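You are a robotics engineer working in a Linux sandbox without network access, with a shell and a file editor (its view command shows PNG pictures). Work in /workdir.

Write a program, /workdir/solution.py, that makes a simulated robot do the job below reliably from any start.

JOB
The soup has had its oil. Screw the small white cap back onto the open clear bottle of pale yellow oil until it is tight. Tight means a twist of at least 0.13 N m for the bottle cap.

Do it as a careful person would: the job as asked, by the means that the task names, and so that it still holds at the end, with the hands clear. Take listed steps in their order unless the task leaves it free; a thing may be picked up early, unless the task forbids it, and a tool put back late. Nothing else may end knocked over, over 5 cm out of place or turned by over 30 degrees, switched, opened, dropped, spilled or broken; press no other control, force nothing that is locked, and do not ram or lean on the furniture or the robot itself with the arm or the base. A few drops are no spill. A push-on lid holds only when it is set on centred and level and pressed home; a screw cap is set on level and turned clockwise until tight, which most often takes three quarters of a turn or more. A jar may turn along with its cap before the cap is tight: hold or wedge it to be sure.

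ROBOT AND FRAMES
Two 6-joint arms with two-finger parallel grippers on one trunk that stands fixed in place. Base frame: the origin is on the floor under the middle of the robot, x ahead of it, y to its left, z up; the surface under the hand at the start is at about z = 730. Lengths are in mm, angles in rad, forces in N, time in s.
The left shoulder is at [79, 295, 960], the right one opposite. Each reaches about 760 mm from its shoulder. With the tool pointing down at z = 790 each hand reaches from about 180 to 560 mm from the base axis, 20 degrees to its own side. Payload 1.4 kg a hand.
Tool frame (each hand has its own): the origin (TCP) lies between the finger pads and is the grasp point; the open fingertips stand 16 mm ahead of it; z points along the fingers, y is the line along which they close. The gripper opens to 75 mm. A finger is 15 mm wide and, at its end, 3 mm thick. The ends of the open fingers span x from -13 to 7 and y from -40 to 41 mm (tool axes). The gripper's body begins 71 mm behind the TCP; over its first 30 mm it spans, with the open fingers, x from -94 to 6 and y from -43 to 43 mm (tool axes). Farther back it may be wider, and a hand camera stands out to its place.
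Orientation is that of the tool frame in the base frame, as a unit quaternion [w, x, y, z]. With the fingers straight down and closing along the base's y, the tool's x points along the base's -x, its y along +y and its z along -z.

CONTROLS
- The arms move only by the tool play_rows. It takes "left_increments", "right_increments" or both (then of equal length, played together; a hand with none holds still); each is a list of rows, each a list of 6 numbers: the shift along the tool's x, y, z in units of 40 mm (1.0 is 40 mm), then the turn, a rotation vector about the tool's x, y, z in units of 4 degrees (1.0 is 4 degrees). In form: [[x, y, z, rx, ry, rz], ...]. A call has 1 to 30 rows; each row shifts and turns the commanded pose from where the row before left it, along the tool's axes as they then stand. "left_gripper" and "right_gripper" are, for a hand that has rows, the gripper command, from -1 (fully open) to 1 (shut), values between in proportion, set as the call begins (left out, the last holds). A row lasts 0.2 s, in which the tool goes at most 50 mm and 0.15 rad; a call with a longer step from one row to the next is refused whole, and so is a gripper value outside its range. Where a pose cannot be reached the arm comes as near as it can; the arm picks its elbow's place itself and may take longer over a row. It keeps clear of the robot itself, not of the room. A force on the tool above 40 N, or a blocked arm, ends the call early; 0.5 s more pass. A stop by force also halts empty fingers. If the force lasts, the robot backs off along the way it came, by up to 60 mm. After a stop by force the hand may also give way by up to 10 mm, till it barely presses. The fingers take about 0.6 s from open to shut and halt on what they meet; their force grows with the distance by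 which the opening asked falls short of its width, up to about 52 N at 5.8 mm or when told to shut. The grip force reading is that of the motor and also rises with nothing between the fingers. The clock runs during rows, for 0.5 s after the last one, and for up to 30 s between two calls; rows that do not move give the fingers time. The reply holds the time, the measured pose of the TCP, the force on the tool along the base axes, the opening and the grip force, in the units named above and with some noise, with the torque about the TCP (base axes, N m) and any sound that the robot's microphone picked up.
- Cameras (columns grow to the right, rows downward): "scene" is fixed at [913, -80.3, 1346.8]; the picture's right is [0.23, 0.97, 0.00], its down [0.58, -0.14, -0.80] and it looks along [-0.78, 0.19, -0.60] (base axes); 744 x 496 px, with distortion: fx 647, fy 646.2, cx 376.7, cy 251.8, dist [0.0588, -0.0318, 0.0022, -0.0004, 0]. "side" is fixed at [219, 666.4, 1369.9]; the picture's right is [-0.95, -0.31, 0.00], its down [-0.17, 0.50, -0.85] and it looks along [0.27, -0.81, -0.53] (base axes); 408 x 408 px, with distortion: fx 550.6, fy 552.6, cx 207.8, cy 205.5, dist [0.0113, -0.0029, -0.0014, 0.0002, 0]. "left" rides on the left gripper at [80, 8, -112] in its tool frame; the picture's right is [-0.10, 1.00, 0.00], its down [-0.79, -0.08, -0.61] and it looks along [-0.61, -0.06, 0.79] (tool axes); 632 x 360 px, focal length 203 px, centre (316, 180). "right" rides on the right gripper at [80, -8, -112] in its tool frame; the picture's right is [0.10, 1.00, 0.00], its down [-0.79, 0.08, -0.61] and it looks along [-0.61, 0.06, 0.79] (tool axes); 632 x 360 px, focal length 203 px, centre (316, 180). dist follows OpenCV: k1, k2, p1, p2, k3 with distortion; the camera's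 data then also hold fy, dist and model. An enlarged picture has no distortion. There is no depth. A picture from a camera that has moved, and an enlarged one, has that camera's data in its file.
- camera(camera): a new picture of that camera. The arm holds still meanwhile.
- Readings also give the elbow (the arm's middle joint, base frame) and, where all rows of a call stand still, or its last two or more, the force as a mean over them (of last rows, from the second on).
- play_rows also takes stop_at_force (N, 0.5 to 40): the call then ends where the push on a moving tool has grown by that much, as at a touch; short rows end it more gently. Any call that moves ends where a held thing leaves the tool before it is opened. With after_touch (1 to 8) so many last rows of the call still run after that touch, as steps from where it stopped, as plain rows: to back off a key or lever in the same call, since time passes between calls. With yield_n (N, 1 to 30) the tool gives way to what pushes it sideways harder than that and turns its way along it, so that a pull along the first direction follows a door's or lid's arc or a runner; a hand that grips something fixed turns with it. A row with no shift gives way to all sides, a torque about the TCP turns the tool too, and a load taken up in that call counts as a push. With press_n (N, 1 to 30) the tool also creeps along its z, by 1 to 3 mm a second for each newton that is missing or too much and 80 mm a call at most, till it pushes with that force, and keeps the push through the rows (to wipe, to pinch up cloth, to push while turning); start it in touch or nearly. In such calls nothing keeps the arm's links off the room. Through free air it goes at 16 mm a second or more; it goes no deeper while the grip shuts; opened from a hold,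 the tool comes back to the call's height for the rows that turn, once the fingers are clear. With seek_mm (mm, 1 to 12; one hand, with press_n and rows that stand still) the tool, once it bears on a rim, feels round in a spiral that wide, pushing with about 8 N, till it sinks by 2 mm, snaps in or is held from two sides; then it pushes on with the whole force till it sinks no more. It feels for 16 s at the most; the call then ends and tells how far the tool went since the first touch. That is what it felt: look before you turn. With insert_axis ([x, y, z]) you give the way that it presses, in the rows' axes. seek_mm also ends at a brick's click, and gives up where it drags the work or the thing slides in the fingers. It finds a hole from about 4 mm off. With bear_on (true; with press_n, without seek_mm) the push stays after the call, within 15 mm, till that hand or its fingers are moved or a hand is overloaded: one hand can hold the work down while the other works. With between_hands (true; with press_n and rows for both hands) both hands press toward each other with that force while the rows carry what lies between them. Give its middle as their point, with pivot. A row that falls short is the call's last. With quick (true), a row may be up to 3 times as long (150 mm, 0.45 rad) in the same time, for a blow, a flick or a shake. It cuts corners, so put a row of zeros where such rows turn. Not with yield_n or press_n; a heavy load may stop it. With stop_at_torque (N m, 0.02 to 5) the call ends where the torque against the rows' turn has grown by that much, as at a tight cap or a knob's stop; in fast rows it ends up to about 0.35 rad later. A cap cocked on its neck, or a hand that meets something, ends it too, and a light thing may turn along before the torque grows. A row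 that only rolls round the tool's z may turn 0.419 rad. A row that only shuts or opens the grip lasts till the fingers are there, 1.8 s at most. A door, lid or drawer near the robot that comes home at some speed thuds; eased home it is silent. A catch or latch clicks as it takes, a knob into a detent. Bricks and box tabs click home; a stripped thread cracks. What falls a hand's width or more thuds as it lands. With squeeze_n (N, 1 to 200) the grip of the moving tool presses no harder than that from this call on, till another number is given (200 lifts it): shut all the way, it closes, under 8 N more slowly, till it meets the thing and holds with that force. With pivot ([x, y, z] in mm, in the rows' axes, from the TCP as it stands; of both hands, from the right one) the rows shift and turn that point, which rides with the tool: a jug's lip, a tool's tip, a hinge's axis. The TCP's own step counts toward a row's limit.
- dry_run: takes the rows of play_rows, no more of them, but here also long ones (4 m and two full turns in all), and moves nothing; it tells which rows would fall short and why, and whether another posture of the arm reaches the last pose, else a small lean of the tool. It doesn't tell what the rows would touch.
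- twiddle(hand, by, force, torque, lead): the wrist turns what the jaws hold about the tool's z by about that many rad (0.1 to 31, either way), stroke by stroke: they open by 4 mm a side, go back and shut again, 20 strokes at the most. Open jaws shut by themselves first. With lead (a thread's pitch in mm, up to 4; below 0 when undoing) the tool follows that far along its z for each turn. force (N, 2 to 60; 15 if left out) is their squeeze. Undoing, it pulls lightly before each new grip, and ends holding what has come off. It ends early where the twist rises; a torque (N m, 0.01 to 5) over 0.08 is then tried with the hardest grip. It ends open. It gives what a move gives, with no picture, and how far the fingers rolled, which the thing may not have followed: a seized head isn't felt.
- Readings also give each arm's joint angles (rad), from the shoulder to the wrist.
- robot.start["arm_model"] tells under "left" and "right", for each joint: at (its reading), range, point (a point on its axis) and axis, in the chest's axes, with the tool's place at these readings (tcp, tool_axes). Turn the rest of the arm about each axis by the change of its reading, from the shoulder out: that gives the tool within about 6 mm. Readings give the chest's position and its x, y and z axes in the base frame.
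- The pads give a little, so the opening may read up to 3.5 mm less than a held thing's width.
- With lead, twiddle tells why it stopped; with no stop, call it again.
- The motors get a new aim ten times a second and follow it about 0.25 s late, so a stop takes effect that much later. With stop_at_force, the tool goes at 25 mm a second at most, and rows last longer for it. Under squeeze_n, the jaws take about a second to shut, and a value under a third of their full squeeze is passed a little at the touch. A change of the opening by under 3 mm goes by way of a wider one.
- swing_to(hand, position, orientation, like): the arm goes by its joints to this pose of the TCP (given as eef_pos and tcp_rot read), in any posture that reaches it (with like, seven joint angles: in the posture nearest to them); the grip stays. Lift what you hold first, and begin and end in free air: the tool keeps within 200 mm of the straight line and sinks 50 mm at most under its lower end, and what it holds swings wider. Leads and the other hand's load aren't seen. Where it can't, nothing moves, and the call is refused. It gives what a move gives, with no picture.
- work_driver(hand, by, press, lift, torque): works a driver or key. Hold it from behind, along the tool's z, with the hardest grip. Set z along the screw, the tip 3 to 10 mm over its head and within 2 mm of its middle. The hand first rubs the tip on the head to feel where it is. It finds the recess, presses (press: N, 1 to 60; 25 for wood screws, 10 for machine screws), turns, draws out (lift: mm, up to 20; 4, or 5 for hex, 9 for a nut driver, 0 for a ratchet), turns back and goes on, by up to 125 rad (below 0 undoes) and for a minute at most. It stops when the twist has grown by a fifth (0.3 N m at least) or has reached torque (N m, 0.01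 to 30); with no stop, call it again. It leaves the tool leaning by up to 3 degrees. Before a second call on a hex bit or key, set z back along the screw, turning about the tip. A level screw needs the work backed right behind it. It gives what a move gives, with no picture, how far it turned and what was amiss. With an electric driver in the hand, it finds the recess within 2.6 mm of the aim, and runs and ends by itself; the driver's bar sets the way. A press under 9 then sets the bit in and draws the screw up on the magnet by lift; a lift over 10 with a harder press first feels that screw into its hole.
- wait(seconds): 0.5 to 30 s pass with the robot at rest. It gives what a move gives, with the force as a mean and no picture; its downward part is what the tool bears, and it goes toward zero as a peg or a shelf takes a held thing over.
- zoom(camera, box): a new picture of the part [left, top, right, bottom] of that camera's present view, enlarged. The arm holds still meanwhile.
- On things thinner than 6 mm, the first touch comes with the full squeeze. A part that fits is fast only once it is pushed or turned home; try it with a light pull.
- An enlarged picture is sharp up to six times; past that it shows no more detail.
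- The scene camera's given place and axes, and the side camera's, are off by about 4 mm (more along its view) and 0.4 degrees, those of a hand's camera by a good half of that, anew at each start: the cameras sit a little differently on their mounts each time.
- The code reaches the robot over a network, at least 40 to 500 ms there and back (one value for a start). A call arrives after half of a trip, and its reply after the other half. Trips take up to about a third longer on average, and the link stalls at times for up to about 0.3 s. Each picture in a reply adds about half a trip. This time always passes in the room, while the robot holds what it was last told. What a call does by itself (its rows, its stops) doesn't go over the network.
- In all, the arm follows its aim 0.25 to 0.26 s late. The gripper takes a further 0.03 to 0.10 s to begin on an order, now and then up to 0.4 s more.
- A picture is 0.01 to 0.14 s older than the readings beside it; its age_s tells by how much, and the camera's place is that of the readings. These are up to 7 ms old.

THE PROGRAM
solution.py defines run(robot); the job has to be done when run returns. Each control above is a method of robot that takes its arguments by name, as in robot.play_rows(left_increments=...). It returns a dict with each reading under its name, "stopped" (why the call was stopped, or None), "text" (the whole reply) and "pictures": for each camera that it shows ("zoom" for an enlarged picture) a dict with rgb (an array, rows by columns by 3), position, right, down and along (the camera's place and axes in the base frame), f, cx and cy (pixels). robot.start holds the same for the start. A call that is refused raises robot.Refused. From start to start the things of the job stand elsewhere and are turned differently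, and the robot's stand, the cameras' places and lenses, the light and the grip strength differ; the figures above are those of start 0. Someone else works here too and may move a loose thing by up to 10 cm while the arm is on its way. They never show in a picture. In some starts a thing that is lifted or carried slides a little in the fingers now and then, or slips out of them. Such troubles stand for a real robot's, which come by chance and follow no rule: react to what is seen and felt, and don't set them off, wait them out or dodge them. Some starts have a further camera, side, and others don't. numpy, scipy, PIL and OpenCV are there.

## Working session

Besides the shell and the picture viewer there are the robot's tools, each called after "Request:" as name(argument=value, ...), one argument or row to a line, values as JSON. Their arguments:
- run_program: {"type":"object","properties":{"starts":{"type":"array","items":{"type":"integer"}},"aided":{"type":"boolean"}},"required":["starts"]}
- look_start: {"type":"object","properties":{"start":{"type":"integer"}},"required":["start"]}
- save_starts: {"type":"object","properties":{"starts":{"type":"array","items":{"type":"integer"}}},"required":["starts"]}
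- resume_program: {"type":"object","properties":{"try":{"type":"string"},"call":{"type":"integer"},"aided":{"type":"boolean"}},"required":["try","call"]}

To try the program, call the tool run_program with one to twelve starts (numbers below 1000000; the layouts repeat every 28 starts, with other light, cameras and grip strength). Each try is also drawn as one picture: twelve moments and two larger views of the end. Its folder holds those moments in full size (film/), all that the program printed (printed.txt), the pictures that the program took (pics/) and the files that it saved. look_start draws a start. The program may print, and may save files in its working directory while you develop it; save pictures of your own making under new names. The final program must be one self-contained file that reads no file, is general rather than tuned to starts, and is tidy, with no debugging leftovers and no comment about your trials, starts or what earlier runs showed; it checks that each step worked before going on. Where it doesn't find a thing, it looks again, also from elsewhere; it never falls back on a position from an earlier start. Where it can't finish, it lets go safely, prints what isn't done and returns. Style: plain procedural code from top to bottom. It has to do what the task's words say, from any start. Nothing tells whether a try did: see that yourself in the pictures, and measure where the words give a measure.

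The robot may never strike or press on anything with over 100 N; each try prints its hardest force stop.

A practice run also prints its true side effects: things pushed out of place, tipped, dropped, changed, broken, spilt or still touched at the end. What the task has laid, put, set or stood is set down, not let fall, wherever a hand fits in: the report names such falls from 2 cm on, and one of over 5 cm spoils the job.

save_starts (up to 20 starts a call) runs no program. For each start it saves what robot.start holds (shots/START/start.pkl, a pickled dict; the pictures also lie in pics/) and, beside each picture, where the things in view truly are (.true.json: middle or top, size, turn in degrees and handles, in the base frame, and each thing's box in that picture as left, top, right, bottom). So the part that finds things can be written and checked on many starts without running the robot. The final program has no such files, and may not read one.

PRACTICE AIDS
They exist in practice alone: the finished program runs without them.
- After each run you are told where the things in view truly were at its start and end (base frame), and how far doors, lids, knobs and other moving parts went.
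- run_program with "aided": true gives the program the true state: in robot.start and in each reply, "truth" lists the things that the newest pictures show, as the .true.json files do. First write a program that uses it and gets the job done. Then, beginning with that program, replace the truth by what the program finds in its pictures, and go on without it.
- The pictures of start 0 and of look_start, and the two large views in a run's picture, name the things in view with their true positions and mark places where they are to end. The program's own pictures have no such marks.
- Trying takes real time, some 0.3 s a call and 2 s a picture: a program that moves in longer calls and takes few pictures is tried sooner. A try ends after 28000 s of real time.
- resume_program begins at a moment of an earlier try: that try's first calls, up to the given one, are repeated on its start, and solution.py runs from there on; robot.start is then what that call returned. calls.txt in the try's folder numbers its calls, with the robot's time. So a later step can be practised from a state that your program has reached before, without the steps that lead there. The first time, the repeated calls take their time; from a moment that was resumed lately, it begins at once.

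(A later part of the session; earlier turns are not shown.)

```bash
cd /workdir; sed -n 900,1432p solution.py
```

```text
    cells = (np.reshape(points, (-1, 3)) - MAP[0, 0]) / MAP_CELL
    return ndimage.map_coordinates(field, cells.T, order=1, mode="nearest").min()


def azimuth(arm, point):
    return np.arctan2(*(point - arm["points"][0])[1::-1])


def grasp_pose(thing, top, axes):
    return frame(top - thing["depth"] * UP - axes @ thing["in_hand"], axes)


def plan_grasp(world, field, thing, route, tilts):
    """The left tool's axes that take a thing's top along the route with most room, and that room."""
    arm, best, most = world["left"], (None, -np.inf), -np.inf
    hand = hand_parts(arm, thing["opening"])
    for tilt in tilts:
        for turn in sorted(np.arange(-100, 101, 10) * DEG, key=abs):
            axes = tool_axes(azimuth(arm, route[0]) + turn, tilt)
            poses, cost = [grasp_pose(thing, top, axes) for top in route], 6 * tilt + abs(turn)
            if 20 - cost > most:
                space = min(20, *(room(field, apply(pose, hand)) for pose in poses))
                if space - cost > most and all(reachable(arm, pose, 0.06) for pose in poses):
                    best, most = (axes, space), space - cost
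    return best


def plan_carry(world, field, thing, top, target):
    """How to carry a thing low over the table: the tool's axes, the lift, and the room left."""
    for lift in (18, 38):
        route = np.linspace(top, target, int(np.linalg.norm(target - top) / 15) + 3)
        feet = [column(np.r_[point[:2], TABLE + lift], thing["radius"]) for point in route]
        space = room(field, feet) - min(room(field, feet[0]) - 10, 0) * (lift > 18)
        if space >= 8:
            stations = [top, *np.linspace(top, target, 4) + lift * UP, target]
            axes, space = plan_grasp(world, field, thing, stations, TILTS)
            return axes, lift, space
    return None, 0, -np.inf


def hold_pose(mouth, heading):
    """The right hand lies almost level round the bottle's body, its camera just over the table."""
    return frame(mouth - 61 * UP - 9 * level(heading), tool_axes(heading, 77 * DEG))


def plan_hold(world, field, mouth, least):
    """The right hand's heading, and the left hand's first and last heading in a stroke; or None."""
    left, right, best, most = world["left"], world["right"], None, -np.inf
    hand, turnable = hand_parts(right, OPEN), None
    for heading in np.arange(10, 111, 5) * DEG:
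        pose = hold_pose(mouth, heading)
        space = room(field, apply(pose, hand))
        wrist_clear = mouth[0] - 275 * np.cos(heading) - 35 * np.sin(heading) > 210
        if space < least or not wrist_clear or not reachable(right, pose):
            continue
        if turnable is None:
            turnable = [turn for turn in azimuth(left, mouth) + np.arange(0, 120, 5) * DEG
                        if reachable(left, frame(mouth + 24 * UP, tool_axes(turn, 0)), 0.05)]
        stroke = [turn for turn in turnable if -50 * DEG < turn - heading < 22 * DEG]
        if len(stroke) > 8 and min(space, 25) + len(stroke) > most:
            best, most = {"heading": heading, "stroke": (stroke[-1], stroke[0])}, min(space, 25) + len(stroke)
    return best


def free_places(world, field, top, reach):
    """Where else on bare cloth, within reach of the left shoulder, a thing's top could be; nearest first."""
    inside = cv2.erode(world["table"].astype(np.uint8), disc(50 / MAP_CELL)) > 0
    near = np.linalg.norm((MAP - world["left"]["points"][0])[..., :2], axis=2) < reach
    places = MAP[::4, ::4][(inside & near & (field[..., 1] > 50))[::4, ::4]].astype(float)
    places[:, 2] = top[2]
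    return places[np.argsort(np.linalg.norm(places - top, axis=1))][:60]


# ---------------------------------------------------------------- finding the bottle and the cap

PARKED = {"left": frame([370, 310, 990], tool_axes(-10 * DEG, 0)), "right": frame([330, -340, 1000], tool_axes(0, 0))}
LOOKOUTS = [frame(place, tool_axes(heading * DEG, tilt * DEG)) for place, heading, tilt in (
    ([480, 200, 970], 30, 10), ([410, 70, 990], -60, 0), ([560, 60, 990], -20, 20),
    ([480, -30, 1000], -40, 20), ([340, 160, 1000], -70, 15), ([560, 260, 990], 0, 20))]
# For each thing to be seen: its name, how it is searched for and measured, its height over the
# table, the least share of its circle that must show, and the first lookout.
SIGHTS = {"cap": ("upright cap", likely_caps, measure_cap, RIM_HEIGHT, 0.5, 0),
          "mouth": ("open bottle", likely_mouths, measure_mouth, BOTTLE_HEIGHT, 0.45, 1),
          "capped": ("closed bottle", likely_caps, measure_screwed_cap, BOTTLE_HEIGHT + 3, 0.4, 1)}


def fixed_views(world):
    return [without_robot(world, look(world, name)) for name in world["cameras"][:-2]]


def locate(world, sight, guess, reach=20, view=None):
    """The bottle's mouth or the cap's rim near guess, by the left camera; None if it is not there."""
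    _, _, measure, height, least, _ = SIGHTS[sight]
    guess = np.r_[guess[:2], TABLE + height]
    point, share = measure(close_up(world, view or look(world, "left"), guess, reach + 30), guess, reach, 0.7)
    # A circle just where it is expected may show a little less.
    return point if share >= least or (share >= 0.34 and np.linalg.norm(point - guess) < 4) else None


def find(world, sight, views):
    """Searches the whole table, from one lookout after another; adds the pictures to views."""
    name, likely, _, height, _, first = SIGHTS[sight]
    for pose in LOOKOUTS[first:] + LOOKOUTS[:first]:
        go_to(world, world["left"], pose)
        view = look(world, "left")
        views.append(without_robot(world, view))
        for guess in likely(views[-5:], height):
            point = locate(world, sight, guess, 15, view)
            if point is not None:
                return point
    raise Trouble(f"the {name} is nowhere to be seen")


def look_round(world):
    """Finds the bottle and the cap, and maps everything else."""
    views = world.pop("first views", [])
    for pose in (frame([390, -130, 990], tool_axes(80 * DEG, 0)), PARKED["right"]):
        go_to(world, world["right"], pose)
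        views.append(without_robot(world, look(world, "right")))
    views += fixed_views(world)
    world["cap"] = find(world, "cap", views)
    world["mouth"] = find(world, "mouth", views)
    world["tops"], world["table"] = map_table(views)
    for top, radius in ((world["mouth"], 36), (world["cap"], 28)):
        world["tops"][np.linalg.norm((MAP - top)[..., :2], axis=2) < radius] = 0


def look_down(world, top, heading):
    go_to(world, world["left"], frame(top + 72 * UP, tool_axes(heading, 0)))
    return look(world, "left")


def confirm_mouth(world, heading, reach):
    mouth = locate(world, "mouth", world["mouth"], 20, look_down(world, world["mouth"], heading))
    if mouth is None or np.linalg.norm(mouth - world["mouth"]) > reach:
        raise Trouble("the bottle is not where it was")
    world["mouth"] = mouth


# ---------------------------------------------------------------- taking and carrying

def still_held(world, thing):
    return thing["widths"][0] < world["left"]["width"] < thing["widths"][1]


def close_on(world, thing, pose):
    """Shuts the left hand at pose; where it has drifted meanwhile, it takes a new grip."""
    arm = world["left"]
    for last in (False, False, True):
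        settle(world, arm, pose)
        if thing is not CAP:
            grip(world, arm, 0, 10)
        grip(world, arm, 0, thing["squeeze"])
        if not still_held(world, thing):
            raise Trouble(f"the left hand missed the {thing['name']}")
        drift = (np.linalg.inv(pose) @ true_pose(arm))[:3, 3]
        if last or np.all(np.abs(drift) < [3.5, 6, 2.8]):
            return
        grip(world, arm, thing["opening"])


def take(world, thing, top, axes):
    """Takes a thing with the left hand, after a last look from close by; returns its top."""
    arm = world["left"]
    grip(world, arm, thing["opening"])
    go_to(world, arm, raised(grasp_pose(thing, top, axes), 48))
    view = look(world, "left")
    # The closed bottle has just been measured from above, which is surer than this slanted view.
    if thing is not CAPPED_BOTTLE:
        top = locate(world, thing["sight"], top, 20, view)
    if top is None:
        raise Trouble(f"the {thing['name']} is not where it was")
    pose = grasp_pose(thing, top, axes)
    move(world, arm, leaned(arm, raised(pose, 30)), raised(pose, 8), shift=10)
    move(world, arm, pose, shift=4)
    close_on(world, thing, pose)
    world["load"] = {"thing": thing, "from": true_pose(arm), "lift": 0}
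    return top


def carry(world, goal, lift):
    """Carries the left hand's load level and low to goal, sets it down and lets go."""
    arm, load = world["left"], world["load"]
    load["lift"], arm["bears"] = lift, load["thing"]["weight"]
    over = frame(np.r_[true_pose(arm)[:2, 3], goal[2, 3] + lift], goal[:3, :3])
    move(world, arm, over, shift=8)
    settle(world, arm, over, 4)
    move(world, arm, raised(goal, lift), shift=14)
    set_down(world, goal)


def set_down(world, goal):
    arm = world["left"]
    move(world, arm, raised(goal, 2), shift=5, free=False)
    arm["bears"] = 0.0
    for depth in (2, 6, 10):
        move(world, arm, raised(goal, -depth), shift=3, free=False)
        # A hand that stays far above the goal rests on a thing that has slid down in the fingers.
        if not 1.5 < true_pose(arm)[2, 3] - goal[2, 3] < 8:
            break
    thing = world.pop("load")["thing"]
    held = still_held(world, thing)
    grip(world, arm, thing["opening"])
    if not held:
        raise Trouble(f"the {thing['name']} slipped out of the fingers")


def shift_thing(world, thing, top, target, axes, lift):
    top = take(world, thing, top, axes)
    if thing is OPEN_BOTTLE:
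        world.setdefault("home", top)
    carry(world, frame(np.r_[(target - top)[:2], 0]) @ world["load"]["from"], lift)


def free_left_hand(world):
    """Puts a load that is still held back where it came from, opens the hand and lifts it."""
    arm, load = world["left"], world.get("load")
    if load and still_held(world, load["thing"]):
        if load["lift"]:
            carry(world, load["from"], load["lift"])
        else:
            go_to(world, arm, raised(load["from"], 14))
            set_down(world, load["from"])
    world.pop("load", None)
    arm["bears"] = 0.0
    if arm["width"] < 39:
        grip(world, arm, CAP["opening"])
    rise(world, arm)


def free_both_hands(world):
    right = world["right"]
    go_to(world, world["left"], PARKED["left"])
    world.pop("stroke", None)
    if right["width"] < OPEN - 5:
        grip(world, right, OPEN - 25)
        grip(world, right, OPEN)
    go_to(world, right, PARKED["right"])


# ---------------------------------------------------------------- making room and holding the bottle

def bring_bottle_near(world):
    """Stands the bottle where both hands can work on it; returns the plan for holding it."""
    mouth = world["mouth"]
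    plan = plan_hold(world, clearances(world), mouth, 10)
    if plan:
        return plan
    field = clearances(world, column(world["cap"], CAP_RADIUS))
    for place in free_places(world, field, mouth, 435):
        plan = np.linalg.norm((place - world["cap"])[:2]) > 110 and plan_hold(world, field, place, 20)
        if plan:
            axes, lift, space = plan_carry(world, field, OPEN_BOTTLE, mouth, place)
            if space > -8:
                shift_thing(world, OPEN_BOTTLE, mouth, place, axes, lift)
                world["mouth"] = place
                return plan
    raise Trouble("there is no place where both hands reach the bottle")


def beside_holder(world, pose):
    """The clearances with the bottle, and the right hand at pose, as further obstacles."""
    holder = apply(pose, hand_parts(world["right"], OPEN)).reshape(-1, 3)
    return clearances(world, column(world["mouth"], BOTTLE_RADIUS), holder)


def bring_cap_near(world, plan):
    """Lays the cap where the left hand can take it from straight above while the bottle is held."""
    cap, later = world["cap"], beside_holder(world, hold_pose(world["mouth"], plan["heading"]))
    if plan_grasp(world, later, CAP, [cap], [0])[1] > 12:
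        return
    field = clearances(world, column(world["mouth"], BOTTLE_RADIUS))
    for place in free_places(world, later, cap, 470):
        if plan_grasp(world, later, CAP, [place], [0])[1] > 18:
            axes, lift, space = plan_carry(world, field, CAP, cap, place)
            if space > 2:
                shift_thing(world, CAP, cap, place, axes, lift)
                world["cap"] = place
                return
    raise Trouble("the left hand has no room to take the cap")


def bottle_picture(world):
    """The scene camera's log picture of the bottle's body; not a number where the robot hides it."""
    view = without_robot(world, look(world, "scene"))
    across, down = np.meshgrid(np.arange(-18, 18.0), np.arange(45, 140.0))
    points = world["mouth"] + across[..., None] * view["pose"][:3, 0] - down[..., None] * UP
    logs = np.where(view["rgb"].any(2, keepdims=True), np.log(view["rgb"].astype(np.float32) + 15), np.nan)
    return sample(view, logs, points)[0].ravel()


def likeness(one, other):
    shown = np.isfinite(one + other)
    return np.corrcoef(one[shown], other[shown])[0, 1] if shown.mean() > 0.15 else 1.0


def hold_bottle(world, plan):
    left, right, heading = world["left"], world["right"], plan["heading"]
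    confirm_mouth(world, azimuth(left, world["mouth"]), 10)
    before, pose = bottle_picture(world), hold_pose(world["mouth"], heading)
    go_to(world, left, PARKED["left"])
    go_to(world, right, frame(pose[:3, 3] + 150 * UP - 40 * level(heading), tool_axes(heading, 45 * DEG)))
    look(world, "right")
    for height in (180, 90):
        move(world, right, raised(pose, height))
        if likeness(bottle_picture(world), before) < 0.6:
            raise Trouble("the bottle is not where it was")
    move(world, right, raised(pose, 12), shift=15)
    move(world, right, pose, shift=5)
    settle(world, right, pose, 2)
    grip(world, right, 0, 10)
    grip(world, right, 0)
    check_holder(world)
    confirm_mouth(world, plan["stroke"][0], 20)
    world.update(stroke=plan["stroke"], turned=0.0)


def check_holder(world):
    if not 30 < world["right"]["width"] < 46:
        raise Trouble("the right hand does not hold the bottle")


# ---------------------------------------------------------------- putting the cap on

def fetch_cap(world):
    axes, space = plan_grasp(world, beside_holder(world, true_pose(world["right"])), CAP, [world["cap"]], [0])
    if space < 3:
        raise Trouble("the left hand has no room to take the cap")
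    world["cap"] = take(world, CAP, world["cap"], axes)
    world["cap as load"] = world["load"]


def cap_in_hand(world, view, expected):
    """The middle of the cap's rim in the left tool's frame."""
    arm = world["left"]
    if not still_held(world, CAP):
        raise Trouble("the cap slipped out of the fingers")
    guess = apply(true_pose(arm), expected)
    point, share = measure_cap(close_up(world, view, guess, 30), guess, 6, 1.0)
    rim = apply(np.linalg.inv(true_pose(arm)), point)
    if share < 0.3 or np.any(np.abs(rim - [0.5, 0, 5.5]) > [6, 4, 5]):
        raise Trouble("the cap has shifted in the fingers")
    return rim


def try_on_neck(world, rim, heading):
    """Lowers the held cap at places round the measured mouth; tells whether it sank over the neck."""
    arm, axes, mouth = world["left"], tool_axes(heading, 0), world["mouth"] + RIM_HEIGHT * UP
    drift, depths = np.zeros(3), []
    for count in range(12):
        # A touch lower than expected means that the camera judged its distance short.
        ahead = np.clip(0.65 * (min(depths, default=0.7) - 0.7), -2.5, 2.5) * level(heading)
        target = mouth + ahead + 0.75 * np.sqrt(max(count - 1, 0)) * level(2.4 * count)
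        touching = frame(target - drift - axes @ rim, axes)
        if count == 0:
            move(world, arm, raised(touching, 8), shift=8)
            settle(world, arm, raised(touching, 8), 1.2)
        move(world, arm, raised(touching, 5), raised(touching, -7), shift=2.5)
        miss = apply(true_pose(arm), rim) - target
        drift[:2] += 0.7 * miss[:2]
        depths.append(-miss[2])
        if depths[-1] > 3:
            move(world, arm, raised(touching, -18), shift=2.5)
            if (target - apply(true_pose(arm), rim))[2] > 7.5:
                return still_held(world, CAP)
    return False


def seat_cap(world):
    """Sets the cap level on the neck; returns where its rim then is."""
    arm, axes = world["left"], tool_axes(world["stroke"][0], 0)
    rim = apply(np.linalg.inv(true_pose(arm)), world["cap"]) * [1, 0, 1]
    for _ in range(3):
        go_to(world, arm, frame(world["mouth"] + 56 * UP - axes @ rim, axes))
        view = look(world, "left")
        rim = cap_in_hand(world, view, rim)
        mouth = locate(world, "mouth", world["mouth"], 8, view)
        if mouth is not None:
            world["mouth"] = mouth
        if try_on_neck(world, rim, world["stroke"][0]):
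            del world["load"]
            return apply(true_pose(arm), rim)
    raise Trouble("the cap does not go onto the neck")


def turn_cap(world, rim, start, angle):
    """Turns the left hand from start, clockwise about the cap."""
    pose = frame(rim) @ frame(0, rot(-angle * UP)) @ frame(-rim) @ start
    return move(world, world["left"], pose, turn=0.06, free=False)


def regrip(world, rim, heading):
    arm, pose = world["left"], grasp_pose(CAP, rim - 2 * UP, tool_axes(heading, 0))
    grip(world, arm, 40)
    move(world, arm, pose, shift=10)
    settle(world, arm, pose, 2)


def tighten(world, rim):
    """Turns the cap, stroke by stroke and pushing lightly, till it is tight.

    The wrist's own friction is what it feels while the cap runs free; only the rest counts as twist."""
    arm, (first, last) = world["left"], world["stroke"]
    strained, step = 0.0, 16 * DEG
    friction = world.setdefault("friction", [0.08])
    for _ in range(16):
        grip(world, arm, 0, 28)
        if not still_held(world, CAP):
            raise Trouble("the cap is not between the fingers")
        check_holder(world)
        start, angle, arm["bears"] = true_pose(arm), 0.0, -3.0
        while angle < first - last - 0.01:
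            step = min(step, first - last - angle)
            angle, world["turned"] = angle + step, world["turned"] + step
            reply = turn_cap(world, rim, start, angle)
            if reply["stopped"]:
                break
            felt = reply["left_moment"][2]
            twist = felt - np.clip(np.median(friction[:12]), 0.05, 0.2)
            friction.append(felt)
            strained = strained + step if twist > 0.17 else 0.0
            if twist > TIGHT or strained > 50 * DEG:
                arm["bears"], world["twist"] = 0.0, twist
                grip(world, arm, 40)
                return
            step = (3 if twist > 0.08 else 8 if world["turned"] > 150 * DEG else 16) * DEG
        arm["bears"] = 0.0
        regrip(world, rim, first)
    raise Trouble("the cap turns and turns without getting tight")


def unscrew(world, rim):
    """Turns the cap back by more than it has been turned on; it is then the left hand's load again."""
    arm, (first, last) = world["left"], world["stroke"]
    for _ in range(int((world["turned"] + 30 * DEG) / (first - last)) + 1):
        regrip(world, rim, last)
        grip(world, arm, 0, 28)
        turn_cap(world, rim, true_pose(arm), last - first)
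    world["load"] = world["cap as load"]


def cap_on_bottle(world):
    """Where the cap's rim is, if it covers the mouth of the held bottle; else None."""
    view = look_down(world, world["mouth"], world["stroke"][0])
    if locate(world, "mouth", world["mouth"], 12, view) is not None:
        return None
    rim = locate(world, "capped", world["mouth"], 6, view)
    return np.r_[(world["mouth"] if rim is None else rim)[:2], world["mouth"][2] + 4]


# ---------------------------------------------------------------- the job

TIGHT = 0.28  # N m: about twice the least twist that counts as tight
LEAST_TURN = 160 * DEG


def close_bottle(world):
    rim = cap_on_bottle(world) if "stroke" in world else None
    if rim is None:
        free_both_hands(world)
        look_round(world)
        plan = bring_bottle_near(world)
        bring_cap_near(world, plan)
        hold_bottle(world, plan)
        fetch_cap(world)
        rim = seat_cap(world)
    else:
        regrip(world, rim, world["stroke"][0])
    tighten(world, rim)
    if world["turned"] < LEAST_TURN and "unscrewed" not in world:
        world["unscrewed"] = True
        unscrew(world, rim)
        raise Trouble("the cap binds too soon, so it may be cocked")
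    if cap_on_bottle(world) is None:
        raise Trouble("the cap is not on the bottle")
    world["closed"] = True


def find_bottle(world, sight):
    """The bottle's top, with the hands off it: where it was left, or wherever else it stands."""
    free_both_hands(world)
    mouth = world["mouth"]
    top = locate(world, sight, mouth, 20, look_down(world, mouth, azimuth(world["left"], mouth)))
    return find(world, sight, fixed_views(world)) if top is None else top


def put_bottle_back(world):
    thing = CAPPED_BOTTLE if "closed" in world else OPEN_BOTTLE
    world["mouth"] = top = find_bottle(world, thing["sight"])
    home = np.r_[world["home"][:2], top[2]]
    if np.linalg.norm(home - top) < 25:
        return
    axes, lift, _ = plan_carry(world, clearances(world), thing, top, home)
    if axes is None:
        raise Trouble("there is no way to carry the bottle back")
    try:
        shift_thing(world, thing, top, home, axes, lift)
    finally:
        # Whether set down or slipped, the bottle is most likely under the hand.
        world["mouth"] = np.r_[true_pose(world["left"])[:2, 3], top[2]]


def confirm_closed(world):
    if np.linalg.norm((find_bottle(world, "capped") - world["mouth"])[:2]) > 35:
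        raise Trouble("the closed bottle does not stand where it was left")


def insist(world, step, tries):
    """Does a step, beginning anew with an empty left hand after each trouble; tells whether it got done."""
    for _ in range(tries):
        try:
            free_left_hand(world)
            step(world)
            return True
        except Exception as trouble:  # Whatever it was, the hands must still let go safely.
            print("Trouble:", trouble)
    return False


def run(robot):
    world = make_world(robot)
    world["first views"] = [without_robot(world, view) for view in world["views"]]
    closed = insist(world, close_bottle, 8)
    if "home" in world and not insist(world, put_bottle_back, 3):
        print("Not done: the bottle is not back in its place.")
    if not closed:
        print("Not done: the cap is not tight on the bottle.")
    elif insist(world, confirm_closed, 1):
        print(f"The cap is on and tight: {world['twist']:.2f} N m after {world['turned'] / DEG:.0f} degrees.")
    else:
        print("Not done: the cap was turned tight, but the bottle is not seen standing in its place.")
    if not insist(world, free_both_hands, 3):
        print("Not done: the hands are not clear.")
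```

```bash
cd /workdir; python3 - <<'E'
import random,glob,re
used={int(re.search(r'start(\d+)',d).group(1)) for d in glob.glob('runs/*_start*')}
random.seed(8675309)
L=list(range(28)); random.shuffle(L)
S=[28*random.randrange(20,30000)+l for l in L]
print([s for s in S if s in used]); print(S[:12]); print(S[12:24]); print(S[24:]); print(L)
E
```

```text
[]
[826246, 679060, 491894, 715274, 834455, 573637, 244326, 774889, 582801, 751449, 126199, 408991]
[171183, 489277, 68442, 315659, 734832, 483282, 34703, 10479, 662224, 225532, 188588, 559325]
[503237, 457396, 744498, 769648]
[22, 4, 18, 14, 27, 1, 26, 17, 9, 13, 3, 23, 19, 5, 10, 15, 0, 2, 11, 7, 24, 20, 8, 25, 21, 16, 6, 12]
```

Request:
run_program(
  starts=[826246,679060,491894,715274,834455,573637,244326,774889,582801,751449,126199,408991],
)

```text
start 826246: the program ran to its end; ended at 390 s after 179 calls; force stops 0; side effects: none; picture: runs/059_start826246/film.png
truly, at the start (base frame, mm): almond oil bottle middle [318.0, -73.0, 802.0], turned -105.0 degrees; marrow piece middle [411.0, -191.0, 825.0], turned 90.0 degrees; green pepper piece middle [439.0, -152.0, 824.0], turned 90.0 degrees; bottle cap middle [403.0, -305.0, 867.0], turned 87.0 degrees; tomato piece middle [434.0, -194.0, 821.0], turned 90.0 degrees; cabbage piece middle [455.0, -124.0, 825.0], turned 90.0 degrees; marrow piece middle [450.0, -173.0, 823.0], turned 90.0 degrees; cabbage piece middle [468.0, -150.0, 825.0], turned 90.0 degrees; green pepper piece middle [470.0, -164.0, 825.0], turned 90.0 degrees; marrow piece middle [448.0, -231.0, 824.0], turned 90.0 degrees; onion piece middle [471.0, -105.0, 823.0], turned 90.0 degrees; onion piece middle [478.0, -130.0, 823.0], turned 90.0 degrees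; marrow piece middle [486.0, -160.0, 825.0], turned 90.0 degrees; tomato piece middle [478.0, -192.0, 820.0], turned 90.0 degrees; onion piece middle [476.0, -228.0, 823.0], turned 90.0 degrees; marrow piece middle [466.0, -251.0, 825.0], turned 90.0 degrees
truly, at the end (base frame, mm): almond oil bottle middle [319.0, -69.0, 802.0], turned -108.0 degrees; bottle cap middle [403.0, -305.0, 867.0], turned 87.0 degrees; olive oil bottle middle [403.0, -305.0, 804.0], turned 87.0 degrees; salt shaker middle [360.0, 370.0, 774.0], turned 100.0 degrees; marrow piece middle [448.0, -231.0, 824.0], turned 90.0 degrees; marrow piece middle [466.0, -251.0, 825.0], turned 90.0 degrees; marrow piece middle [411.0, -191.0, 825.0], turned 90.0 degrees; tomato piece middle [434.0, -194.0, 821.0], turned 90.0 degrees; onion piece middle [476.0, -228.0, 823.0], turned 90.0 degrees; marrow piece middle [500.0, -246.0, 822.0], turned 90.0 degrees; pepper shaker middle [350.0, 450.0, 774.0], turned 70.0 degrees; cabbage piece middle [505.0, -228.0, 826.0], turned 90.0 degrees; marrow piece middle [450.0, -173.0, 823.0], turned 90.0 degrees; cabbage piece middle [506.0, -221.0, 826.0], turned 90.0 degrees; tomato piece middle [478.0, -192.0, 820.0], turned 90.0 degrees; green pepper piece middle [439.0, -152.0, 824.0], turned 90.0 degrees
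The cap is on and tight: 0.42 N m after 279 degrees.

start 679060: the program ran to its end; ended at 317 s after 140 calls; force stops 0; side effects: none; picture: runs/059_start679060/film.png
truly, at the start (base frame, mm): almond oil bottle middle [431.0, 77.0, 802.0], turned -74.0 degrees; green pepper piece middle [489.0, -152.0, 824.0], turned 90.0 degrees; tomato piece middle [484.0, -195.0, 821.0], turned 90.0 degrees; marrow piece middle [500.0, -173.0, 823.0], turned 90.0 degrees; onion piece middle [521.0, -105.0, 823.0], turned 90.0 degrees; cabbage piece middle [518.0, -150.0, 825.0], turned 90.0 degrees; bottle cap middle [452.0, -306.0, 867.0], turned 87.0 degrees; marrow piece middle [498.0, -231.0, 824.0], turned 90.0 degrees; salt shaker middle [410.0, 370.0, 774.0], turned 100.0 degrees; tomato piece middle [528.0, -193.0, 820.0], turned 90.0 degrees; marrow piece middle [558.0, -92.0, 825.0], turned 90.0 degrees; tomato piece middle [551.0, -140.0, 822.0], turned 90.0 degrees; pumpkin piece middle [556.0, -112.0, 822.0], turned 90.0 degrees; onion piece middle [526.0, -228.0, 823.0], turned 90.0 degrees; olive oil bottle middle [452.0, -306.0, 804.0], turned 87.0 degrees; glass serving bowl middle [543.0, -172.0, 786.0], turned 90.0 degrees
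truly, at the end (base frame, mm): almond oil bottle middle [431.0, 79.0, 802.0], turned -63.0 degrees; bottle cap middle [452.0, -306.0, 867.0], turned 87.0 degrees; salt shaker middle [410.0, 370.0, 774.0], turned 100.0 degrees; olive oil bottle middle [452.0, -306.0, 804.0], turned 87.0 degrees; pepper shaker middle [400.0, 450.0, 774.0], turned 70.0 degrees; bottle cap middle [431.0, 79.0, 870.0], turned -57.0 degrees; marrow piece middle [498.0, -231.0, 824.0], turned 90.0 degrees; tomato piece middle [484.0, -195.0, 821.0], turned 90.0 degrees; onion piece middle [526.0, -228.0, 823.0], turned 90.0 degrees; marrow piece middle [500.0, -173.0, 823.0], turned 90.0 degrees; marrow piece middle [550.0, -246.0, 822.0], turned 90.0 degrees; green pepper piece middle [489.0, -152.0, 824.0], turned 90.0 degrees; tomato piece middle [528.0, -193.0, 820.0], turned 90.0 degrees; cabbage piece middle [518.0, -150.0, 825.0], turned 90.0 degrees; tomato piece middle [567.0, -197.0, 824.0], turned 90.0 degrees; soup bowl middle [565.0, 425.0, 758.0], turned 160.0 degrees
The cap is on and tight: 0.45 N m after 272 degrees.

start 491894: the program ran to its end; ended at 332 s after 148 calls; force stops 0; side effects: none; picture: runs/059_start491894/film.png
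truly, at the start (base frame, mm): almond oil bottle middle [389.0, -31.0, 802.0], turned 10.0 degrees; marrow piece middle [461.0, -141.0, 825.0], turned 90.0 degrees; bottle cap middle [453.0, -255.0, 867.0], turned 87.0 degrees; tomato piece middle [484.0, -144.0, 821.0], turned 90.0 degrees; green pepper piece middle [489.0, -102.0, 824.0], turned 90.0 degrees; marrow piece middle [500.0, -123.0, 823.0], turned 90.0 degrees; marrow piece middle [498.0, -181.0, 824.0], turned 90.0 degrees; cabbage piece middle [505.0, -74.0, 825.0], turned 90.0 degrees; cabbage piece middle [518.0, -100.0, 825.0], turned 90.0 degrees; green pepper piece middle [520.0, -114.0, 825.0], turned 90.0 degrees; olive oil bottle middle [453.0, -255.0, 804.0], turned 87.0 degrees; marrow piece middle [516.0, -201.0, 825.0], turned 90.0 degrees; tomato piece middle [528.0, -142.0, 820.0], turned 90.0 degrees; onion piece middle [528.0, -80.0, 823.0], turned 90.0 degrees; onion piece middle [526.0, -178.0, 823.0], turned 90.0 degrees; onion piece middle [521.0, -55.0, 823.0], turned 90.0 degrees
truly, at the end (base frame, mm): almond oil bottle middle [388.0, -30.0, 802.0], turned 9.0 degrees; bottle cap middle [453.0, -255.0, 867.0], turned 87.0 degrees; salt shaker middle [410.0, 420.0, 774.0], turned 100.0 degrees; olive oil bottle middle [453.0, -255.0, 804.0], turned 87.0 degrees; marrow piece middle [498.0, -181.0, 824.0], turned 90.0 degrees; marrow piece middle [516.0, -201.0, 825.0], turned 90.0 degrees; marrow piece middle [461.0, -141.0, 825.0], turned 90.0 degrees; pepper shaker middle [400.0, 500.0, 774.0], turned 70.0 degrees; tomato piece middle [484.0, -144.0, 821.0], turned 90.0 degrees; onion piece middle [526.0, -178.0, 823.0], turned 90.0 degrees; marrow piece middle [550.0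, -196.0, 822.0], turned 90.0 degrees; cabbage piece middle [555.0, -178.0, 826.0], turned 90.0 degrees; marrow piece middle [500.0, -123.0, 823.0], turned 90.0 degrees; steel ladle middle [505.0, -448.0, 742.0], turned -126.0 degrees; cabbage piece middle [556.0, -171.0, 826.0], turned 90.0 degrees; tomato piece middle [528.0, -142.0, 820.0], turned 90.0 degrees
The cap is on and tight: 0.49 N m after 279 degrees.

start 715274: the program ran to its end; ended at 259 s after 135 calls; force stops 0; side effects: none; picture: runs/059_start715274/film.png
truly, at the start (base frame, mm): almond oil bottle middle [394.0, 61.0, 802.0], turned -158.0 degrees; marrow piece middle [461.0, -141.0, 825.0], turned 90.0 degrees; green pepper piece middle [489.0, -102.0, 824.0], turned 90.0 degrees; tomato piece middle [484.0, -144.0, 821.0], turned 90.0 degrees; cabbage piece middle [505.0, -74.0, 825.0], turned 90.0 degrees; marrow piece middle [500.0, -123.0, 823.0], turned 90.0 degrees; bottle cap middle [453.0, -255.0, 867.0], turned 87.0 degrees; cabbage piece middle [518.0, -100.0, 825.0], turned 90.0 degrees; onion piece middle [521.0, -55.0, 823.0], turned 90.0 degrees; green pepper piece middle [520.0, -114.0, 825.0], turned 90.0 degrees; salt shaker middle [410.0, 420.0, 774.0], turned 100.0 degrees; marrow piece middle [498.0, -181.0, 824.0], turned 90.0 degrees; onion piece middle [528.0, -80.0, 823.0], turned 90.0 degrees; marrow piece middle [536.0, -110.0, 825.0], turned 90.0 degrees; tomato piece middle [528.0, -142.0, 820.0], turned 90.0 degrees; onion piece middle [526.0, -178.0, 823.0], turned 90.0 degrees
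truly, at the end (base frame, mm): almond oil bottle middle [394.0, 62.0, 802.0], turned -158.0 degrees; bottle cap middle [453.0, -255.0, 867.0], turned 87.0 degrees; salt shaker middle [410.0, 420.0, 774.0], turned 100.0 degrees; olive oil bottle middle [453.0, -255.0, 804.0], turned 87.0 degrees; bottle cap middle [394.0, 62.0, 870.0], turned -75.0 degrees; pepper shaker middle [400.0, 500.0, 774.0], turned 70.0 degrees; marrow piece middle [516.0, -201.0, 825.0], turned 90.0 degrees; marrow piece middle [498.0, -181.0, 824.0], turned 90.0 degrees; marrow piece middle [461.0, -141.0, 825.0], turned 90.0 degrees; tomato piece middle [484.0, -144.0, 821.0], turned 90.0 degrees; onion piece middle [526.0, -178.0, 823.0], turned 90.0 degrees; marrow piece middle [550.0, -196.0, 822.0], turned 90.0 degrees; cabbage piece middle [555.0, -178.0, 826.0], turned 90.0 degrees; marrow piece middle [500.0, -123.0, 823.0], turned 90.0 degrees; steel ladle middle [505.0, -448.0, 742.0], turned -126.0 degrees; tomato piece middle [528.0, -142.0, 820.0], turned 90.0 degrees
The cap is on and tight: 0.40 N m after 276 degrees.

start 834455: the program ran to its end; ended at 260 s after 137 calls; force stops 0; side effects: none; picture: runs/059_start834455/film.png
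truly, at the start (base frame, mm): almond oil bottle middle [404.0, 75.0, 802.0], turned -128.0 degrees; marrow piece middle [461.0, -191.0, 825.0], turned 90.0 degrees; green pepper piece middle [489.0, -152.0, 824.0], turned 90.0 degrees; cabbage piece middle [505.0, -124.0, 825.0], turned 90.0 degrees; tomato piece middle [484.0, -194.0, 821.0], turned 90.0 degrees; onion piece middle [521.0, -105.0, 823.0], turned 90.0 degrees; marrow piece middle [500.0, -173.0, 823.0], turned 90.0 degrees; cabbage piece middle [518.0, -150.0, 825.0], turned 90.0 degrees; onion piece middle [528.0, -130.0, 823.0], turned 90.0 degrees; salt shaker middle [410.0, 370.0, 774.0], turned 100.0 degrees; green pepper piece middle [520.0, -164.0, 825.0], turned 90.0 degrees; bottle cap middle [453.0, -305.0, 867.0], turned 87.0 degrees; marrow piece middle [498.0, -231.0, 824.0], turned 90.0 degrees; marrow piece middle [536.0, -160.0, 825.0], turned 90.0 degrees; marrow piece middle [558.0, -92.0, 825.0], turned 90.0 degrees; tomato piece middle [528.0, -192.0, 820.0], turned 90.0 degrees
truly, at the end (base frame, mm): almond oil bottle middle [405.0, 74.0, 802.0], turned -128.0 degrees; bottle cap middle [453.0, -305.0, 867.0], turned 87.0 degrees; salt shaker middle [410.0, 370.0, 774.0], turned 100.0 degrees; olive oil bottle middle [453.0, -305.0, 804.0], turned 87.0 degrees; marrow piece middle [461.0, -191.0, 825.0], turned 90.0 degrees; pepper shaker middle [400.0, 450.0, 774.0], turned 70.0 degrees; marrow piece middle [498.0, -231.0, 824.0], turned 90.0 degrees; bottle cap middle [405.0, 74.0, 870.0], turned -85.0 degrees; marrow piece middle [516.0, -251.0, 825.0], turned 90.0 degrees; tomato piece middle [484.0, -194.0, 821.0], turned 90.0 degrees; onion piece middle [526.0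, -228.0, 823.0], turned 90.0 degrees; marrow piece middle [500.0, -173.0, 823.0], turned 90.0 degrees; marrow piece middle [550.0, -246.0, 822.0], turned 90.0 degrees; green pepper piece middle [489.0, -152.0, 824.0], turned 90.0 degrees; cabbage piece middle [555.0, -228.0, 826.0], turned 90.0 degrees; tomato piece middle [528.0, -192.0, 820.0], turned 90.0 degrees
The cap is on and tight: 0.35 N m after 276 degrees.

start 573637: the program ran to its end; ended at 272 s after 138 calls; force stops 0; side effects: none; picture: runs/059_start573637/film.png
truly, at the start (base frame, mm): almond oil bottle middle [394.0, 6.0, 802.0], turned -35.0 degrees; salt shaker middle [410.0, 370.0, 774.0], turned 100.0 degrees; green pepper piece middle [489.0, -152.0, 824.0], turned 90.0 degrees; cabbage piece middle [505.0, -124.0, 825.0], turned 90.0 degrees; tomato piece middle [484.0, -195.0, 821.0], turned 90.0 degrees; marrow piece middle [500.0, -173.0, 823.0], turned 90.0 degrees; onion piece middle [521.0, -105.0, 823.0], turned 90.0 degrees; cabbage piece middle [518.0, -150.0, 825.0], turned 90.0 degrees; onion piece middle [528.0, -130.0, 823.0], turned 90.0 degrees; bottle cap middle [452.0, -306.0, 867.0], turned 87.0 degrees; marrow piece middle [498.0, -231.0, 824.0], turned 90.0 degrees; pepper shaker middle [400.0, 450.0, 774.0], turned 70.0 degrees; marrow piece middle [536.0, -160.0, 825.0], turned 90.0 degrees; tomato piece middle [528.0, -193.0, 820.0], turned 90.0 degrees; marrow piece middle [558.0, -92.0, 825.0], turned 90.0 degrees; tomato piece middle [551.0, -140.0, 822.0], turned 90.0 degrees
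truly, at the end (base frame, mm): almond oil bottle middle [393.0, 6.0, 802.0], turned -35.0 degrees; bottle cap middle [452.0, -306.0, 867.0], turned 87.0 degrees; salt shaker middle [410.0, 370.0, 774.0], turned 100.0 degrees; olive oil bottle middle [452.0, -306.0, 804.0], turned 87.0 degrees; pepper shaker middle [400.0, 450.0, 774.0], turned 70.0 degrees; marrow piece middle [498.0, -231.0, 824.0], turned 90.0 degrees; marrow piece middle [516.0, -251.0, 825.0], turned 90.0 degrees; tomato piece middle [484.0, -195.0, 821.0], turned 90.0 degrees; onion piece middle [526.0, -228.0, 823.0], turned 90.0 degrees; marrow piece middle [500.0, -173.0, 823.0], turned 90.0 degrees; marrow piece middle [550.0, -246.0, 822.0], turned 90.0 degrees; green pepper piece middle [489.0, -152.0, 824.0], turned 90.0 degrees; tomato piece middle [528.0, -193.0, 820.0], turned 90.0 degrees; cabbage piece middle [555.0, -228.0, 826.0], turned 90.0 degrees; cabbage piece middle [518.0, -150.0, 825.0], turned 90.0 degrees; marrow piece middle [536.0, -160.0, 825.0], turned 90.0 degrees
The cap is on and tight: 0.34 N m after 279 degrees.

start 244326: the program ran to its end; ended at 448 s after 206 calls; force stops 0; side effects: none; picture: runs/059_start244326/film.png
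truly, at the start (base frame, mm): almond oil bottle middle [568.0, -34.0, 805.0], turned 28.0 degrees; marrow piece middle [461.0, -191.0, 825.0], turned 90.0 degrees; bottle cap middle [452.0, -306.0, 867.0], turned 87.0 degrees; green pepper piece middle [477.0, -222.0, 825.0], turned 90.0 degrees; green pepper piece middle [489.0, -152.0, 824.0], turned 90.0 degrees; tomato piece middle [484.0, -195.0, 821.0], turned 90.0 degrees; marrow piece middle [500.0, -173.0, 823.0], turned 90.0 degrees; onion piece middle [504.0, -136.0, 825.0], turned 90.0 degrees; cabbage piece middle [505.0, -124.0, 825.0], turned 90.0 degrees; marrow piece middle [498.0, -231.0, 824.0], turned 90.0 degrees; cabbage piece middle [518.0, -150.0, 825.0], turned 90.0 degrees; green pepper piece middle [520.0, -164.0, 825.0], turned 90.0 degrees; onion piece middle [521.0, -105.0, 823.0], turned 90.0 degrees; onion piece middle [528.0, -130.0, 823.0], turned 90.0 degrees; tomato piece middle [528.0, -193.0, 820.0], turned 90.0 degrees; marrow piece middle [536.0, -160.0, 825.0], turned 90.0 degrees
truly, at the end (base frame, mm): almond oil bottle middle [570.0, -37.0, 805.0], turned 29.0 degrees; bottle cap middle [452.0, -306.0, 867.0], turned 87.0 degrees; salt shaker middle [410.0, 370.0, 774.0], turned 100.0 degrees; olive oil bottle middle [452.0, -306.0, 804.0], turned 87.0 degrees; green pepper piece middle [477.0, -222.0, 825.0], turned 90.0 degrees; marrow piece middle [461.0, -191.0, 825.0], turned 90.0 degrees; marrow piece middle [498.0, -231.0, 824.0], turned 90.0 degrees; pepper shaker middle [400.0, 450.0, 774.0], turned 70.0 degrees; marrow piece middle [516.0, -251.0, 825.0], turned 90.0 degrees; tomato piece middle [484.0, -195.0, 821.0], turned 90.0 degrees; onion piece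 middle [526.0, -228.0, 823.0], turned 90.0 degrees; marrow piece middle [500.0, -173.0, 823.0], turned 90.0 degrees; marrow piece middle [550.0, -246.0, 822.0], turned 90.0 degrees; green pepper piece middle [489.0, -152.0, 824.0], turned 90.0 degrees; cabbage piece middle [555.0, -228.0, 826.0], turned 90.0 degrees; tomato piece middle [528.0, -193.0, 820.0], turned 90.0 degrees
The cap is on and tight: 0.43 N m after 278 degrees.

start 774889: the program ran to its end; ended at 343 s after 167 calls; force stops 0; side effects: none; picture: runs/059_start774889/film.png
truly, at the start (base frame, mm): almond oil bottle middle [466.0, 131.0, 802.0], turned -33.0 degrees; green pepper piece middle [439.0, -102.0, 824.0], turned 90.0 degrees; tomato piece middle [434.0, -145.0, 821.0], turned 90.0 degrees; marrow piece middle [450.0, -123.0, 823.0], turned 90.0 degrees; onion piece middle [471.0, -55.0, 823.0], turned 90.0 degrees; cabbage piece middle [468.0, -100.0, 825.0], turned 90.0 degrees; onion piece middle [478.0, -80.0, 823.0], turned 90.0 degrees; marrow piece middle [486.0, -110.0, 825.0], turned 90.0 degrees; marrow piece middle [448.0, -181.0, 824.0], turned 90.0 degrees; bottle cap middle [402.0, -256.0, 867.0], turned 87.0 degrees; salt shaker middle [360.0, 420.0, 774.0], turned 100.0 degrees; marrow piece middle [508.0, -42.0, 825.0], turned 90.0 degrees; tomato piece middle [478.0, -143.0, 820.0], turned 90.0 degrees; pumpkin piece middle [506.0, -62.0, 822.0], turned 90.0 degrees; tomato piece middle [501.0, -90.0, 822.0], turned 90.0 degrees; onion piece middle [476.0, -178.0, 823.0], turned 90.0 degrees
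truly, at the end (base frame, mm): almond oil bottle middle [471.0, 133.0, 802.0], turned -52.0 degrees; bottle cap middle [402.0, -256.0, 867.0], turned 87.0 degrees; bottle cap middle [471.0, 133.0, 870.0], turned -143.0 degrees; olive oil bottle middle [402.0, -256.0, 804.0], turned 87.0 degrees; salt shaker middle [360.0, 420.0, 774.0], turned 100.0 degrees; marrow piece middle [448.0, -181.0, 824.0], turned 90.0 degrees; onion piece middle [476.0, -178.0, 823.0], turned 90.0 degrees; tomato piece middle [434.0, -145.0, 821.0], turned 90.0 degrees; pepper shaker middle [350.0, 500.0, 774.0], turned 70.0 degrees; marrow piece middle [500.0, -196.0, 822.0], turned 90.0 degrees; steel ladle middle [454.0, -449.0, 742.0], turned -126.0 degrees; marrow piece middle [450.0, -123.0, 823.0], turned 90.0 degrees; tomato piece middle [478.0, -143.0, 820.0], turned 90.0 degrees; marrow piece middle [538.0, -189.0, 823.0], turned 90.0 degrees; green pepper piece middle [439.0, -102.0, 824.0], turned 90.0 degrees; soup bowl middle [515.0, 475.0, 758.0], turned 160.0 degrees
The cap is on and tight: 0.37 N m after 293 degrees.

start 582801: the program ran to its end; ended at 350 s after 193 calls; force stops 0; side effects: none; picture: runs/059_start582801/film.png
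truly, at the start (base frame, mm): almond oil bottle middle [483.0, 60.0, 802.0], turned -113.0 degrees; salt shaker middle [410.0, 370.0, 774.0], turned 100.0 degrees; marrow piece middle [461.0, -191.0, 825.0], turned 90.0 degrees; green pepper piece middle [489.0, -152.0, 824.0], turned 90.0 degrees; cabbage piece middle [505.0, -124.0, 825.0], turned 90.0 degrees; onion piece middle [504.0, -136.0, 825.0], turned 90.0 degrees; pepper shaker middle [400.0, 450.0, 774.0], turned 70.0 degrees; onion piece middle [521.0, -105.0, 823.0], turned 90.0 degrees; tomato piece middle [484.0, -195.0, 821.0], turned 90.0 degrees; marrow piece middle [500.0, -173.0, 823.0], turned 90.0 degrees; cabbage piece middle [518.0, -150.0, 825.0], turned 90.0 degrees; green pepper piece middle [477.0, -222.0, 825.0], turned 90.0 degrees; onion piece middle [528.0, -130.0, 823.0], turned 90.0 degrees; green pepper piece middle [520.0, -164.0, 825.0], turned 90.0 degrees; bottle cap middle [452.0, -306.0, 867.0], turned 87.0 degrees; marrow piece middle [536.0, -160.0, 825.0], turned 90.0 degrees
truly, at the end (base frame, mm): almond oil bottle middle [484.0, 61.0, 802.0], turned -119.0 degrees; bottle cap middle [452.0, -306.0, 867.0], turned 87.0 degrees; salt shaker middle [410.0, 370.0, 774.0], turned 100.0 degrees; olive oil bottle middle [452.0, -306.0, 804.0], turned 87.0 degrees; green pepper piece middle [477.0, -222.0, 825.0], turned 90.0 degrees; pepper shaker middle [400.0, 450.0, 774.0], turned 70.0 degrees; marrow piece middle [461.0, -191.0, 825.0], turned 90.0 degrees; marrow piece middle [498.0, -231.0, 824.0], turned 90.0 degrees; marrow piece middle [516.0, -251.0, 825.0], turned 90.0 degrees; tomato piece middle [484.0, -195.0, 821.0], turned 90.0 degrees; onion piece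 middle [526.0, -228.0, 823.0], turned 90.0 degrees; bottle cap middle [484.0, 61.0, 870.0], turned -106.0 degrees; marrow piece middle [500.0, -173.0, 823.0], turned 90.0 degrees; marrow piece middle [550.0, -246.0, 822.0], turned 90.0 degrees; green pepper piece middle [489.0, -152.0, 824.0], turned 90.0 degrees; cabbage piece middle [555.0, -228.0, 826.0], turned 90.0 degrees
The cap is on and tight: 0.42 N m after 281 degrees.

start 751449: the program ran to its end; ended at 265 s after 145 calls; force stops 0; side effects: none; picture: runs/059_start751449/film.png
truly, at the start (base frame, mm): almond oil bottle middle [451.0, 98.0, 802.0], turned -149.0 degrees; salt shaker middle [410.0, 370.0, 774.0], turned 100.0 degrees; marrow piece middle [461.0, -191.0, 825.0], turned 90.0 degrees; green pepper piece middle [489.0, -152.0, 824.0], turned 90.0 degrees; cabbage piece middle [505.0, -124.0, 825.0], turned 90.0 degrees; tomato piece middle [484.0, -194.0, 821.0], turned 90.0 degrees; marrow piece middle [500.0, -173.0, 823.0], turned 90.0 degrees; onion piece middle [521.0, -105.0, 823.0], turned 90.0 degrees; green pepper piece middle [477.0, -222.0, 825.0], turned 90.0 degrees; cabbage piece middle [518.0, -150.0, 825.0], turned 90.0 degrees; pepper shaker middle [400.0, 450.0, 774.0], turned 70.0 degrees; onion piece middle [528.0, -130.0, 823.0], turned 90.0 degrees; green pepper piece middle [520.0, -164.0, 825.0], turned 90.0 degrees; bottle cap middle [453.0, -305.0, 867.0], turned 87.0 degrees; marrow piece middle [498.0, -231.0, 824.0], turned 90.0 degrees; marrow piece middle [536.0, -160.0, 825.0], turned 90.0 degrees
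truly, at the end (base frame, mm): almond oil bottle middle [451.0, 98.0, 802.0], turned -149.0 degrees; bottle cap middle [453.0, -305.0, 867.0], turned 87.0 degrees; salt shaker middle [410.0, 370.0, 774.0], turned 100.0 degrees; olive oil bottle middle [453.0, -305.0, 804.0], turned 87.0 degrees; bottle cap middle [451.0, 98.0, 870.0], turned -120.0 degrees; green pepper piece middle [477.0, -222.0, 825.0], turned 90.0 degrees; pepper shaker middle [400.0, 450.0, 774.0], turned 70.0 degrees; marrow piece middle [461.0, -191.0, 825.0], turned 90.0 degrees; marrow piece middle [498.0, -231.0, 824.0], turned 90.0 degrees; tomato piece middle [484.0, -194.0, 821.0], turned 90.0 degrees; onion piece middle [526.0, -228.0, 823.0], turned 90.0 degrees; marrow piece middle [500.0, -173.0, 823.0], turned 90.0 degrees; marrow piece middle [550.0, -246.0, 822.0], turned 90.0 degrees; green pepper piece middle [489.0, -152.0, 824.0], turned 90.0 degrees; tomato piece middle [528.0, -192.0, 820.0], turned 90.0 degrees; green pepper piece middle [520.0, -164.0, 825.0], turned 90.0 degrees
The cap is on and tight: 0.28 N m after 275 degrees.

start 126199: the program ran to its end; ended at 342 s after 170 calls; force stops 0; side effects: none; picture: runs/059_start126199/film.png
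truly, at the start (base frame, mm): almond oil bottle middle [379.0, -23.0, 802.0], turned -97.0 degrees; marrow piece middle [461.0, -191.0, 825.0], turned 90.0 degrees; green pepper piece middle [489.0, -152.0, 824.0], turned 90.0 degrees; tomato piece middle [484.0, -194.0, 821.0], turned 90.0 degrees; cabbage piece middle [505.0, -124.0, 825.0], turned 90.0 degrees; bottle cap middle [453.0, -305.0, 867.0], turned 87.0 degrees; marrow piece middle [500.0, -173.0, 823.0], turned 90.0 degrees; salt shaker middle [410.0, 370.0, 774.0], turned 100.0 degrees; cabbage piece middle [518.0, -150.0, 825.0], turned 90.0 degrees; onion piece middle [521.0, -105.0, 823.0], turned 90.0 degrees; green pepper piece middle [520.0, -164.0, 825.0], turned 90.0 degrees; marrow piece middle [498.0, -231.0, 824.0], turned 90.0 degrees; onion piece middle [528.0, -130.0, 823.0], turned 90.0 degrees; marrow piece middle [536.0, -160.0, 825.0], turned 90.0 degrees; tomato piece middle [528.0, -192.0, 820.0], turned 90.0 degrees; onion piece middle [526.0, -228.0, 823.0], turned 90.0 degrees
truly, at the end (base frame, mm): almond oil bottle middle [381.0, -24.0, 802.0], turned -99.0 degrees; bottle cap middle [453.0, -305.0, 867.0], turned 87.0 degrees; salt shaker middle [410.0, 370.0, 774.0], turned 100.0 degrees; olive oil bottle middle [453.0, -305.0, 804.0], turned 87.0 degrees; pepper shaker middle [400.0, 450.0, 774.0], turned 70.0 degrees; marrow piece middle [461.0, -191.0, 825.0], turned 90.0 degrees; marrow piece middle [498.0, -231.0, 824.0], turned 90.0 degrees; marrow piece middle [516.0, -251.0, 825.0], turned 90.0 degrees; tomato piece middle [484.0, -194.0, 821.0], turned 90.0 degrees; onion piece middle [526.0, -228.0, 823.0], turned 90.0 degrees; marrow piece middle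 [500.0, -173.0, 823.0], turned 90.0 degrees; marrow piece middle [550.0, -246.0, 822.0], turned 90.0 degrees; green pepper piece middle [489.0, -152.0, 824.0], turned 90.0 degrees; cabbage piece middle [555.0, -228.0, 826.0], turned 90.0 degrees; tomato piece middle [528.0, -192.0, 820.0], turned 90.0 degrees; cabbage piece middle [556.0, -221.0, 826.0], turned 90.0 degrees
The cap is on and tight: 0.33 N m after 282 degrees.

start 408991: the program ran to its end; ended at 338 s after 189 calls; force stops 0; side effects: none; picture: runs/059_start408991/film.png
truly, at the start (base frame, mm): almond oil bottle middle [478.0, 30.0, 802.0], turned 7.0 degrees; marrow piece middle [411.0, -191.0, 825.0], turned 90.0 degrees; green pepper piece middle [439.0, -152.0, 824.0], turned 90.0 degrees; cabbage piece middle [455.0, -124.0, 825.0], turned 90.0 degrees; onion piece middle [454.0, -136.0, 825.0], turned 90.0 degrees; tomato piece middle [434.0, -195.0, 821.0], turned 90.0 degrees; marrow piece middle [450.0, -173.0, 823.0], turned 90.0 degrees; onion piece middle [471.0, -105.0, 823.0], turned 90.0 degrees; cabbage piece middle [468.0, -150.0, 825.0], turned 90.0 degrees; onion piece middle [478.0, -130.0, 823.0], turned 90.0 degrees; salt shaker middle [360.0, 370.0, 774.0], turned 100.0 degrees; bottle cap middle [402.0, -306.0, 867.0], turned 87.0 degrees; marrow piece middle [486.0, -160.0, 825.0], turned 90.0 degrees; marrow piece middle [448.0, -231.0, 824.0], turned 90.0 degrees; marrow piece middle [508.0, -92.0, 825.0], turned 90.0 degrees; tomato piece middle [478.0, -193.0, 820.0], turned 90.0 degrees
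truly, at the end (base frame, mm): almond oil bottle middle [477.0, 31.0, 802.0], turned 7.0 degrees; bottle cap middle [402.0, -306.0, 867.0], turned 87.0 degrees; olive oil bottle middle [402.0, -306.0, 804.0], turned 87.0 degrees; salt shaker middle [360.0, 370.0, 774.0], turned 100.0 degrees; marrow piece middle [448.0, -231.0, 824.0], turned 90.0 degrees; tomato piece middle [434.0, -195.0, 821.0], turned 90.0 degrees; onion piece middle [476.0, -228.0, 823.0], turned 90.0 degrees; marrow piece middle [500.0, -246.0, 822.0], turned 90.0 degrees; pepper shaker middle [350.0, 450.0, 774.0], turned 70.0 degrees; marrow piece middle [450.0, -173.0, 823.0], turned 90.0 degrees; tomato piece middle [478.0, -193.0, 820.0], turned 90.0 degrees; green pepper piece middle [439.0, -152.0, 824.0], turned 90.0 degrees; marrow piece middle [538.0, -239.0, 823.0], turned 90.0 degrees; cabbage piece middle [468.0, -150.0, 825.0], turned 90.0 degrees; tomato piece middle [517.0, -197.0, 824.0], turned 90.0 degrees; marrow piece middle [486.0, -160.0, 825.0], turned 90.0 degrees
The cap is on and tight: 0.41 N m after 278 degrees.
```

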